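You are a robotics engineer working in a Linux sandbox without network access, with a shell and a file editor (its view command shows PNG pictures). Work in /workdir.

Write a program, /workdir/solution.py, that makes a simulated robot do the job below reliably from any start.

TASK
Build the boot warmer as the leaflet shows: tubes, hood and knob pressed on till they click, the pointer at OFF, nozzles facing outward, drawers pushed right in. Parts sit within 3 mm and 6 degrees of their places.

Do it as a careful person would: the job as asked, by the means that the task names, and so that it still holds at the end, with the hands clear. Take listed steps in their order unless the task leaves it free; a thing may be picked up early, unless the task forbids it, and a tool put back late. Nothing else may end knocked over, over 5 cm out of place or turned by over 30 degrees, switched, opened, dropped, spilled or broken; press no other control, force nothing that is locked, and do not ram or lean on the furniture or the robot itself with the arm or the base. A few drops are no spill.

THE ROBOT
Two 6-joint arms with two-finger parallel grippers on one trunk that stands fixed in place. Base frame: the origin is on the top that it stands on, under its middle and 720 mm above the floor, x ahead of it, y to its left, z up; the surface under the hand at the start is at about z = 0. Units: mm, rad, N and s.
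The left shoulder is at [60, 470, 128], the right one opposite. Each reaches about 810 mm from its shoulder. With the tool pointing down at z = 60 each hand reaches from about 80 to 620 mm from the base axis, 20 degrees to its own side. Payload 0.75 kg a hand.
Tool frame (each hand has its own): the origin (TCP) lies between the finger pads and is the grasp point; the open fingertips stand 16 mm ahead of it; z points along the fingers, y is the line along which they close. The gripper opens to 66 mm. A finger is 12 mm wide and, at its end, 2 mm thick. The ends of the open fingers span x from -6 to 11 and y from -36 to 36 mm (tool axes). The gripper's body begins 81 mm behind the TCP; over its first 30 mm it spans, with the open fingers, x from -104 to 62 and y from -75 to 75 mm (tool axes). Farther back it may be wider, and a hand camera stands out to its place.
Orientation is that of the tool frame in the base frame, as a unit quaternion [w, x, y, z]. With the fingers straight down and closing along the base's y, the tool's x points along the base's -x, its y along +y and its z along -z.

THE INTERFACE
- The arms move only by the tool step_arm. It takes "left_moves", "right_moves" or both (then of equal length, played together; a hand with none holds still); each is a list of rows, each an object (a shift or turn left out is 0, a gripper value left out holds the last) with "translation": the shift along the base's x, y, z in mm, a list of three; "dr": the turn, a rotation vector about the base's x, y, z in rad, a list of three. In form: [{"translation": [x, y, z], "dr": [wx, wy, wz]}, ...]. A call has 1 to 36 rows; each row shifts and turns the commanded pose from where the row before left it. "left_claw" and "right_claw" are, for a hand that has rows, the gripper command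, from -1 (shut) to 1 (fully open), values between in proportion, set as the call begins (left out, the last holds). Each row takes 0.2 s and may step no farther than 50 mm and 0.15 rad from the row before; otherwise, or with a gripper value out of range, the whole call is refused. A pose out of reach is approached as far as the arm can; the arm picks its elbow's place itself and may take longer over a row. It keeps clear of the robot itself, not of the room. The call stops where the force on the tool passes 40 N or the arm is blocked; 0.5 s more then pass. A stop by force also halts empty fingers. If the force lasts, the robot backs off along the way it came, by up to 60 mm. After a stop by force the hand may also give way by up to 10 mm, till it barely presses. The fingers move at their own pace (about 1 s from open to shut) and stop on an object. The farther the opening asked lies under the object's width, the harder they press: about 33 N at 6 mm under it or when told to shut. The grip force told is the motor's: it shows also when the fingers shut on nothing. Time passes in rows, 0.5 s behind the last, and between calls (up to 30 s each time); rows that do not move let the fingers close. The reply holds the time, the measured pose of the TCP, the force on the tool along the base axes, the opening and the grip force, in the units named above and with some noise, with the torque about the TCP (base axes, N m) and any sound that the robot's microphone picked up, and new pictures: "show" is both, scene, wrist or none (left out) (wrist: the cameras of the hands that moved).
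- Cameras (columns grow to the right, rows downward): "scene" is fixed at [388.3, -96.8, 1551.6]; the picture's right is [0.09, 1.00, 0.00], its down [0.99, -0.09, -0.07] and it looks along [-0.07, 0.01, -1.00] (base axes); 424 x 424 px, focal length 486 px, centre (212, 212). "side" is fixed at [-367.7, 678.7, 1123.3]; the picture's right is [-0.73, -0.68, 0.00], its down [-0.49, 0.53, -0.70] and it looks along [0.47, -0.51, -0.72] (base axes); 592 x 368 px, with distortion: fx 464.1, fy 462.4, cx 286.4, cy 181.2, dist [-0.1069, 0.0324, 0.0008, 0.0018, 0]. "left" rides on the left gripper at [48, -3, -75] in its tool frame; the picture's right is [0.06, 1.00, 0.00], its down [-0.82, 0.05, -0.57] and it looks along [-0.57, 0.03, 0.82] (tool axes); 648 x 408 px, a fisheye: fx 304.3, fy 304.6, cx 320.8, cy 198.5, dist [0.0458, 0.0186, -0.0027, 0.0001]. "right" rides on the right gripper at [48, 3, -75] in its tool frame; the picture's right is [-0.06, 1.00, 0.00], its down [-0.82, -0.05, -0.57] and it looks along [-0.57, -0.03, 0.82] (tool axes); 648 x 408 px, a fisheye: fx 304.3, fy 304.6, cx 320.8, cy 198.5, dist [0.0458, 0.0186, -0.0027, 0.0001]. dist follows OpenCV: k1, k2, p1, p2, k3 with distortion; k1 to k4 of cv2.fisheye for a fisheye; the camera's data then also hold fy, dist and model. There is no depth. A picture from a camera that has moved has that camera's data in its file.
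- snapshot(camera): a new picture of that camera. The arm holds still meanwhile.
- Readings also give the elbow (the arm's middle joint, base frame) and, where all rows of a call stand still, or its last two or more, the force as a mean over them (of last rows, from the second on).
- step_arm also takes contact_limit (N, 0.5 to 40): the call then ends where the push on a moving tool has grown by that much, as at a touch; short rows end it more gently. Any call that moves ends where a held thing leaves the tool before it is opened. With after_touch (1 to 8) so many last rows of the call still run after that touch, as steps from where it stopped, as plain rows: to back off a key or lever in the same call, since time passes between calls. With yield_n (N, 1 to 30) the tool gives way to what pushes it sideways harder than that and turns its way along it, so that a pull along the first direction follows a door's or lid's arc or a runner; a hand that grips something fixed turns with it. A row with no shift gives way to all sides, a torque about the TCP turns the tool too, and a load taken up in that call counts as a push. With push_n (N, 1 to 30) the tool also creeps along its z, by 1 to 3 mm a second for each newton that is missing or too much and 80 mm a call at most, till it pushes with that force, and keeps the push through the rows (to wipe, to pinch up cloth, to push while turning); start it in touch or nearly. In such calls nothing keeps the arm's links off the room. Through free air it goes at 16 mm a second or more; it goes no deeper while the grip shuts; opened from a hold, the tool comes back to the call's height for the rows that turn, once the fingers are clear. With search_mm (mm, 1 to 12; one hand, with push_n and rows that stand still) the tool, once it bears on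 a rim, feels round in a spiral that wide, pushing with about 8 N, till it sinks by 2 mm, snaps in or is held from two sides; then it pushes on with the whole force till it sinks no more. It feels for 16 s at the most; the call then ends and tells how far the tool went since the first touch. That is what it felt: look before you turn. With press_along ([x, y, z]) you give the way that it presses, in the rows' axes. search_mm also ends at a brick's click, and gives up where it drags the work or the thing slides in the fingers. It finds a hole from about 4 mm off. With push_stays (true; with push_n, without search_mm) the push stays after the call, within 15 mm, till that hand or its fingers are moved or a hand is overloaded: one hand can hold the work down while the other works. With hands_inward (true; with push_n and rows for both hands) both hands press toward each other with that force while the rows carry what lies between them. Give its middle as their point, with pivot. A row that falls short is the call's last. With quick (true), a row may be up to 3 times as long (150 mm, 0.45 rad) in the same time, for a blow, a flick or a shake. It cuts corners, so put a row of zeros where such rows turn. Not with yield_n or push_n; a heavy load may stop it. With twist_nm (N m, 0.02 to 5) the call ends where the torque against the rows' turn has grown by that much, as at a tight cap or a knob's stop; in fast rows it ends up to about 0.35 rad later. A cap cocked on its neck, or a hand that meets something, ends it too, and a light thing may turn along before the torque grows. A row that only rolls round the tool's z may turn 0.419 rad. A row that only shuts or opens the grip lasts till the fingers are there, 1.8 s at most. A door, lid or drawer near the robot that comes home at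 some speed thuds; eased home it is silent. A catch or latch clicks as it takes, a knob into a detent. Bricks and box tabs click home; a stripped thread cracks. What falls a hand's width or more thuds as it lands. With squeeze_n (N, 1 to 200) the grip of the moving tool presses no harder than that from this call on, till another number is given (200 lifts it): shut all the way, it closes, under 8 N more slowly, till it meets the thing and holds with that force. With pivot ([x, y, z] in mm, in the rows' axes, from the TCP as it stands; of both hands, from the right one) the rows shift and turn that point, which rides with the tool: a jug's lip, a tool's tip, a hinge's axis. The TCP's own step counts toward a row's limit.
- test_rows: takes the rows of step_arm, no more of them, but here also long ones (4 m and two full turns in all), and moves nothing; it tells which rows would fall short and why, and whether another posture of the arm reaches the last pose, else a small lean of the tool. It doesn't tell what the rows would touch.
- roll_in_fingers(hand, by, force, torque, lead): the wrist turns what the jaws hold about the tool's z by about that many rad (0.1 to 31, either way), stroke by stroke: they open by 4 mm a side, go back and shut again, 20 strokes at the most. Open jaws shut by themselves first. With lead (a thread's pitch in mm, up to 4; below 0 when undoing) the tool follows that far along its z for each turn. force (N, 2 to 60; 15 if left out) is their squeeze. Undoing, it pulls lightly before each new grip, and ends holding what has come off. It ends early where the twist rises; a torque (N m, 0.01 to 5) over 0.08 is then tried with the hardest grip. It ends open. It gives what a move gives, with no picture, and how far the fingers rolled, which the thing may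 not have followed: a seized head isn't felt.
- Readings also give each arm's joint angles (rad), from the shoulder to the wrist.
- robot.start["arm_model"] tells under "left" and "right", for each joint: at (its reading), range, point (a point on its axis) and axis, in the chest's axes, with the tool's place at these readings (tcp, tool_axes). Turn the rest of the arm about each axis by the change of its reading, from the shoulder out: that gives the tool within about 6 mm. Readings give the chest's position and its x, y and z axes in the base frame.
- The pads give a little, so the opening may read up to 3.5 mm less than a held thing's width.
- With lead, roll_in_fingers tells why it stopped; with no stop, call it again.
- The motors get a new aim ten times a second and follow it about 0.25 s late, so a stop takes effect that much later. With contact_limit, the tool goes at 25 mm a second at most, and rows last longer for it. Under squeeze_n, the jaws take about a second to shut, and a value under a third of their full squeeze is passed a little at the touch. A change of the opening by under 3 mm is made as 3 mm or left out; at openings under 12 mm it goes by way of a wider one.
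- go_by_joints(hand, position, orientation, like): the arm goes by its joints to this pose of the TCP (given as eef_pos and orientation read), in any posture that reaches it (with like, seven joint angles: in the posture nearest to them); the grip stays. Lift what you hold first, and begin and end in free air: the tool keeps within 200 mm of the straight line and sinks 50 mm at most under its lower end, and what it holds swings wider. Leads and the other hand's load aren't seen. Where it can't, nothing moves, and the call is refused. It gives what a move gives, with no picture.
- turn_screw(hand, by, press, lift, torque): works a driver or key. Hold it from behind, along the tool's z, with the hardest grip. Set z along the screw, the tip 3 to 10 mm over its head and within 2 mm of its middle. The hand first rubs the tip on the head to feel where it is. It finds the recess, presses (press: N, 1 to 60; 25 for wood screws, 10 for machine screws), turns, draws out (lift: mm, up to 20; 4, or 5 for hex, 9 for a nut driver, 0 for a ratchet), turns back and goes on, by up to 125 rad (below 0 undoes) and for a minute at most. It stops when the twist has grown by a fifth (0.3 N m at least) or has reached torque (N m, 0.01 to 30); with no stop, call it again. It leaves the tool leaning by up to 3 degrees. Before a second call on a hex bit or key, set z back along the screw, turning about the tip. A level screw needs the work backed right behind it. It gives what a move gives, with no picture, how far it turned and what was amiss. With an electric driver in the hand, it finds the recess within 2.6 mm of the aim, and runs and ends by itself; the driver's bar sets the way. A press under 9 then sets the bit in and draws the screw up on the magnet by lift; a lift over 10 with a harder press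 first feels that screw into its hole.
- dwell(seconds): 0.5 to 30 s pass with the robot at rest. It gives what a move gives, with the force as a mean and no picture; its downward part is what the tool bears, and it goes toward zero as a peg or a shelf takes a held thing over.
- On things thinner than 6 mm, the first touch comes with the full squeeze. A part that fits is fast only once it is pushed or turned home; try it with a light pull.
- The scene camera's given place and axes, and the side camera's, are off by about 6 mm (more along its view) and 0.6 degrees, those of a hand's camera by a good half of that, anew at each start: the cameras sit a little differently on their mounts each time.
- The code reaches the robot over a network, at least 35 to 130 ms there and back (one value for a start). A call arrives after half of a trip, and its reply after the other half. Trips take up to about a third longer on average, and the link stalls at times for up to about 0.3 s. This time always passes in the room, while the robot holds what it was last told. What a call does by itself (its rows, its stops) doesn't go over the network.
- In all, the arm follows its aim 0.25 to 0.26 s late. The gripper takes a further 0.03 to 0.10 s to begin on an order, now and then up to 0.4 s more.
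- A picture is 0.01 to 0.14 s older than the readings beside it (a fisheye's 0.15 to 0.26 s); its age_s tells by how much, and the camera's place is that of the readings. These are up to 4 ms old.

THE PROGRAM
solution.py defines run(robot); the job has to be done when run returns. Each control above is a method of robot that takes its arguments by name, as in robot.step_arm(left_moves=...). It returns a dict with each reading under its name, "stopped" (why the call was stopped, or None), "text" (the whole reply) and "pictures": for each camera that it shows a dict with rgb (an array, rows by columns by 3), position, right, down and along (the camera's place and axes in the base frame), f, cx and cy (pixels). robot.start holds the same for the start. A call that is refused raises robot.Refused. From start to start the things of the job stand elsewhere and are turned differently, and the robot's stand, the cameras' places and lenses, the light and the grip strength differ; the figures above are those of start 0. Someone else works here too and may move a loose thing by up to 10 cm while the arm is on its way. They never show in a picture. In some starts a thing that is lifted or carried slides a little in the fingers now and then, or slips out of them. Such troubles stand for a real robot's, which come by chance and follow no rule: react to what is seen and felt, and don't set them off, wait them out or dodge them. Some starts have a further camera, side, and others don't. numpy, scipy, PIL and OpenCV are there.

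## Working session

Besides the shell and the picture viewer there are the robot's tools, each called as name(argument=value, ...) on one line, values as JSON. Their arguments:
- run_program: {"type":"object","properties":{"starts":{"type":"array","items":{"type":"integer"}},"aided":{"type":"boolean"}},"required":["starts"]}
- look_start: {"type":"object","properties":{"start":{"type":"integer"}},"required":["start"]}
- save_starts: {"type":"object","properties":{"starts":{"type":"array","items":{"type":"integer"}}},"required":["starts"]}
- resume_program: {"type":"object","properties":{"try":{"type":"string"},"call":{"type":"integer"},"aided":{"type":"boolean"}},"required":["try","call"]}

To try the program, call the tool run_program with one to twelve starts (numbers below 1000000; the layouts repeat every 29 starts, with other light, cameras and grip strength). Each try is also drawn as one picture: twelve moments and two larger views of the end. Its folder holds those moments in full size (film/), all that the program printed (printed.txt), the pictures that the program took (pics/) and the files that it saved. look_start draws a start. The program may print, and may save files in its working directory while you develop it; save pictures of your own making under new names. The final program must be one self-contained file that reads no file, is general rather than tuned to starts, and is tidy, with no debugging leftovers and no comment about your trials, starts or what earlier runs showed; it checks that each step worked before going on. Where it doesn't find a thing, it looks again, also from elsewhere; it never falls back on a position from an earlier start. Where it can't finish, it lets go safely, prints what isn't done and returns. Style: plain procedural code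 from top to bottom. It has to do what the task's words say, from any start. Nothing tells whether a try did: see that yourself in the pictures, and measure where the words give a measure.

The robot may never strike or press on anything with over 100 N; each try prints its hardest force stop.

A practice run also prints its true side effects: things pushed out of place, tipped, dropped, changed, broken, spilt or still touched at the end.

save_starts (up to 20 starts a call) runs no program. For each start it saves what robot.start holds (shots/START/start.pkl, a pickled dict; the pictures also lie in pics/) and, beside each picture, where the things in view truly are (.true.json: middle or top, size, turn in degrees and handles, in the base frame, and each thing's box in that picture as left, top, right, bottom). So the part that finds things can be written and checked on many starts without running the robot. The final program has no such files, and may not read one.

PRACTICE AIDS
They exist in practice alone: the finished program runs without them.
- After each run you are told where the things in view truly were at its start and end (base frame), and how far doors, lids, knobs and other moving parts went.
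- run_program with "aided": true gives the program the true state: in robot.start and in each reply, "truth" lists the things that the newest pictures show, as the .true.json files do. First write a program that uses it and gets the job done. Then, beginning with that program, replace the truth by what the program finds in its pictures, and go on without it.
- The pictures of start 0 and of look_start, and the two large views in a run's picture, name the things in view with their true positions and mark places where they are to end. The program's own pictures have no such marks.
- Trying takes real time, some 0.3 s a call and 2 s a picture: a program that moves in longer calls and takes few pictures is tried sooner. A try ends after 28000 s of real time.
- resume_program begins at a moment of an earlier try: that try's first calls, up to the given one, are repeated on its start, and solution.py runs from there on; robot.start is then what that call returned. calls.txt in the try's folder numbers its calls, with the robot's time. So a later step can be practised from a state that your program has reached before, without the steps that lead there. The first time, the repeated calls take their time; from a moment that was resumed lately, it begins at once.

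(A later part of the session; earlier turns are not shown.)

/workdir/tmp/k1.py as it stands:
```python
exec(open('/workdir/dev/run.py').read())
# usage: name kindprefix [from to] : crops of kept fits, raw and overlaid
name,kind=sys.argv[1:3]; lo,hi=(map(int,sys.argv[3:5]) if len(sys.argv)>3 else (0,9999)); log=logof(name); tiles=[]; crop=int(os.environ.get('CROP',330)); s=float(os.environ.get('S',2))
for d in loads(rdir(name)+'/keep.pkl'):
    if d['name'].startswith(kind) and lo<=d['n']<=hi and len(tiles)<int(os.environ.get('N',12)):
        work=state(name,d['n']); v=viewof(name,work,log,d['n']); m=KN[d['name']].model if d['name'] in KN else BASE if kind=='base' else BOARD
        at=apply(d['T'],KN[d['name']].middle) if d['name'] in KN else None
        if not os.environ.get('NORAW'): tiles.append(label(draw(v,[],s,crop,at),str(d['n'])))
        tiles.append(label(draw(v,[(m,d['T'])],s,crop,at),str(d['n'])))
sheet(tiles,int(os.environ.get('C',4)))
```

View /workdir/tmp/a.png

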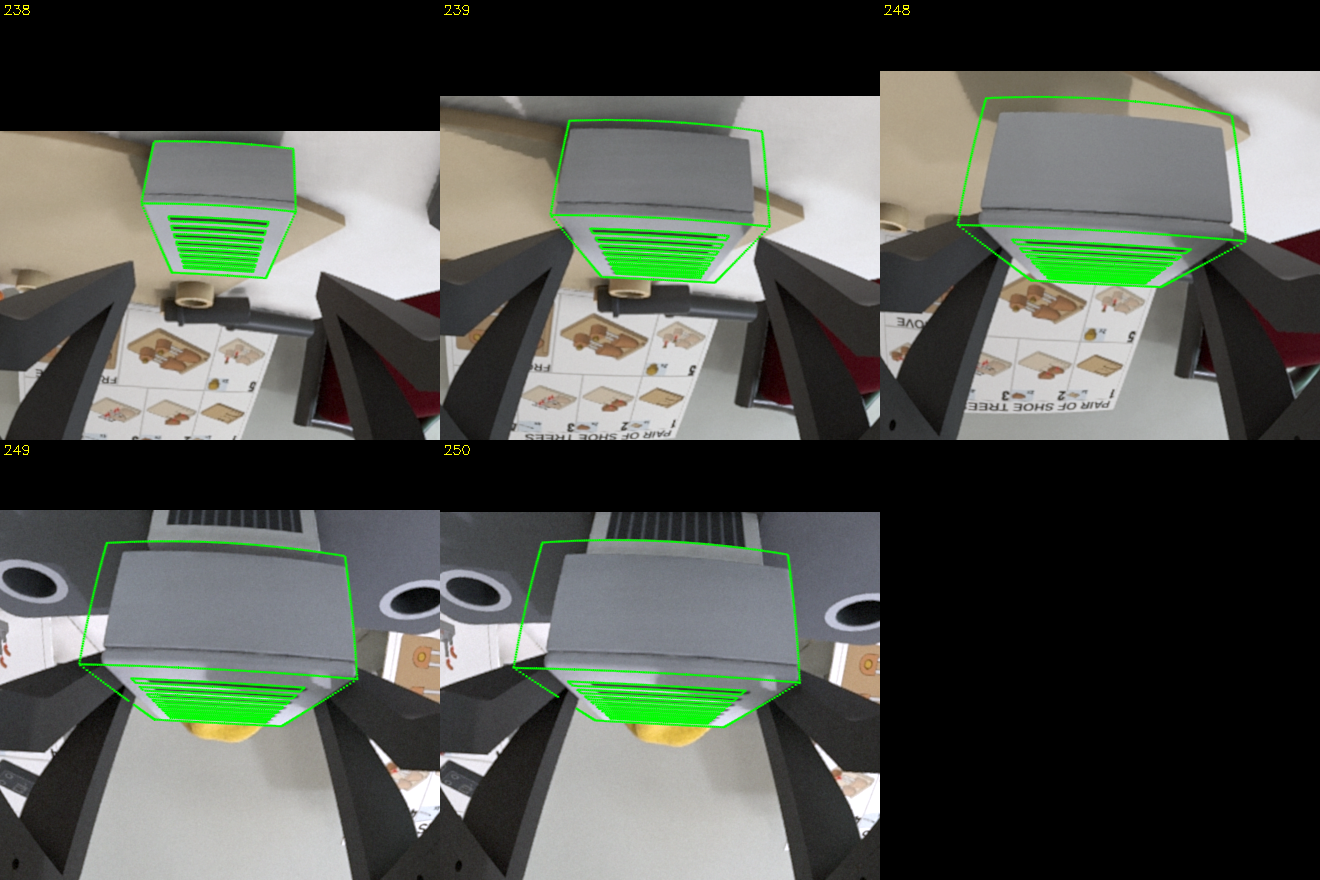

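```bash
cd /workdir; export OMP_NUM_THREADS=1; awk '/^== /{p=($4=="cartridge")} p' runs/015_start24/out.txt | grep "==\|seen\|held\|placed\|left " | sed 's/\[[-0-9, ]*\] \[/[/' | cut -c1-140 | head -24; awk '/^== /{p=($4=="nozzle")} p' runs/015_start11/out.txt | grep -v "seen\|held\|support\| at \|shut" | cut -c1-140 | head -34; S=1.6 CROP=330 N=8 NORAW=1 C=4 python3 tmp/k1.py 015_start24 cartridge 130 200
```

```text
== #137 t=334 cartridge left cost 0.6 grip 21 from [ 31.  306.1  31.4] to seat [ 3.5  1.1 59. ]
   seen 0.97 [-0.4 -0.3 -0.2 -0.  -0.1 -0.1] err[0.  0.1 0.3] yaw -74/-74 tilt 1/0
   seen 0.92 [ 0.5 -0.3  0.3 -0.1  0.1 -0.2] err[-0.1  0.2  0.1] yaw -74/-74 tilt 0/0
   held 0.77 [-0.1 -0.7  0.4 -0.6  0.5 -0.6] open 18.7 err[ 0.1  0.4 -0.6] yaw -74/-74 tilt 1/1
   held 0.81 [-0.   1.7 -0.3 -0.8  0.   2.8] open 18.7 err[-0.6 -0.3  0.3] yaw -89/-89 tilt 1/1
   held 0.79 [-0.1  0.  -0.  -0.1  0.   0.1] open 18.7 err[-0.  -0.5  0. ] yaw -90/-90 tilt 1/1
   placed 0.91 [-0.3 -0.2  0.6] turn 1.8 err[-0.2 -0.3  0.5] yaw -90/-90 tilt 2/0
== #167 t=378 cartridge right cost 8.1 grip 159 from [ -78.5 -311.5   34. ] to flat [  14.  -244.    19.1]
   seen 0.64 [ 0.3 -0.4 -0.1 -0.4  0.5  0.4] err[ 0.1 -0.   3.4] yaw 158/-22 tilt 179/0
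   seen 0.67 [-0.5  0.3  0.4  0.2  0.1  0. ] err[0.3 0.1 3.5] yaw 158/-22 tilt 180/0
   held 0.61 [-0.4 -0.2 -0.1  0.8  0.1 -0.5] open 44.9 err[ 0.5 -0.1  3.5] yaw 158/-22 tilt 180/0
   held 0.65 [-0.6  0.4 -0.4 -0.   0.1  0.1] open 44.9 err[3.4 0.1 0.3] yaw -91/89 tilt 86/94
   held 0.65 [-0.4  0.1 -0.2  0.   0.  -0. ] open 44.9 err[ 4.2 -0.1  0.6] yaw -90/90 tilt 90/90
   left 0.84 err[0.4 0.1 0.5] yaw 90/90 tilt 91/90
== #196 t=429 cartridge right cost 2.7 grip 117 from [  -9.6 -242.9   19.5] to seat [41.  0. 59.]
   seen 0.76 [-1.  -1.1 -0.2 -0.5 -0.3 -0.8] err[-0.1 -0.2 -0.3] yaw 90/90 tilt 90/90
   seen 0.61 [-0.2 -0.   0.4  1.5 -0.6  0.7] err[ 1.4 -0.8  0.4] yaw 90/90 tilt 90/90
   held 0.85 [-0.1 -0.3 -0.1 -0.6 -0.3  1.1] open 44.9 err[-0.  -1.   0.4] yaw 90/90 tilt 90/90
   held 0.91 [-0.2 -0.   0.  -0.1 -0.1  0.1] open 44.9 err[ 0.1 -0.3  0.7] yaw 91/91 tilt 2/2
   held 0.90 [-0.   0.   0.   0.   0.  -0.1] open 44.9 err[-0.1  0.1  0.6] yaw 90/90 tilt 1/1
   placed 0.94 [0.2 0.6 0.2] turn 0.7 err[0.7 0.1 0.3] yaw 91/90 tilt 0/0
== #527 t=887 nozzle left cost 2.6 grip 56 from [ 91.2 334.2  23.7] to seat [ 40.9  93.6 219. ]
   mouth [0. 0.] [ 0.5  0.3 21.6] [ 1.8 -6.8  0.2]
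      feed 16.6 lag 0.7 [ 0.1  1.5 17.3] [ 0.3 -2.4  0.2]
      feed 11.6 lag 2.3 [-0.5  1.6 13.8] [ 0.7 -3.1  1.7]
      feed 6.6 lag 5.3 [-0.5  0.8 11.8] [ 1.  -2.   1.4]
      feed 1.6 lag 6.4 [-0.8  0.8  8. ] [ 2.4 -4.8  2. ]
      feed -3.4 lag 8.5 [-0.6  1.   5.1] [ 3.1 -5.2  4. ]
      press 12 [-0.4  1.   0.1] [ 4.4 -9.2 10.3] [-1.7 -0.1 -0.1]
      eased [-0.4  1.   0.1] [ 3.7 -9.8  0.9]
   placed 0.76 [-1.5  0.9  0. ] turn 2.9 err[-1.6 -0.5  0.2] yaw 91/91 tilt 3/0
== #562 t=941 nozzle right cost 3.2 grip 599 from [ 140.6 -263.5   20.6] to seat [ 40.1 -97.2 219. ]
   mouth [0. 0.] [-0.1  0.1 19.4] [0.5 2.4 0.5]
      feed 14.4 lag -5.0 [0.3 0.1 9.4] [-0.7  1.1  1.6]
      feed 9.4 lag -0.6 [0.4 0.4 8.8] [0.5 0.1 0.1]
      feed 4.4 lag -4.1 [0.3 0.4 0.3] [-1.9 -0.6  4.9]
      feed -0.6 lag 0.7 [0.5 0.4 0.1] [-1.8  3.3  4.3]
      feed -5.6 lag 5.4 [ 0.4  0.6 -0.1] [-3.6 -1.2 11.9]
      eased [ 0.4  0.6 -0. ] [-3.2  0.2  4. ]
   placed 0.88 [-0.1  0.1 -0.3] turn 1.5 err[-0.6  0.5 -0.3] yaw -91/-90 tilt 1/0
== #591 t=990 nozzle right cost 3.0 grip 163 from [ 136.  -172.2   20.7] to seat [-45.4 -96.4 159. ]
   mouth [0. 0.] [ 0.1 -0.2 19.5] [ 1.3 -2.4  0.3]
      feed 14.5 lag -1.0 [ 0.  -0.  13.5] [-0.8 -0.3  2. ]
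      feed 9.5 lag -1.1 [ 0.1 -0.   8.4] [0.2 0.1 2. ]
      feed 4.5 lag -0.5 [ 0.2 -0.   4. ] [-0.6  0.6  1.1]
      feed -0.5 lag 1.5 [0.5 0.5 1. ] [-1.3 -0.6  4.8]
      feed -5.5 lag 6.4 [0.7 0.6 0.8] [-3.9 -2.8 11.9]
      eased [0.7 0.5 0.9] [-1.3 -1.2 -0.4]
   placed 0.86 [-0.7  0.6  1.7] turn 1.5 err[-1.5  0.5  0.5] yaw -91/-91 tilt 1/0
== #617 t=1046 nozzle left cost 4.8 grip 825 from [154.6 254.6  20.2] to seat [-44.9  93.3 159. ]
!! CRASH Traceback (most recent call last):
  File "solution.py", line 1731, in run
    fill(work, seats)
    ~~~~^^^^^^^^^^^^^
  File "solution.py", line 1711, in fill
```

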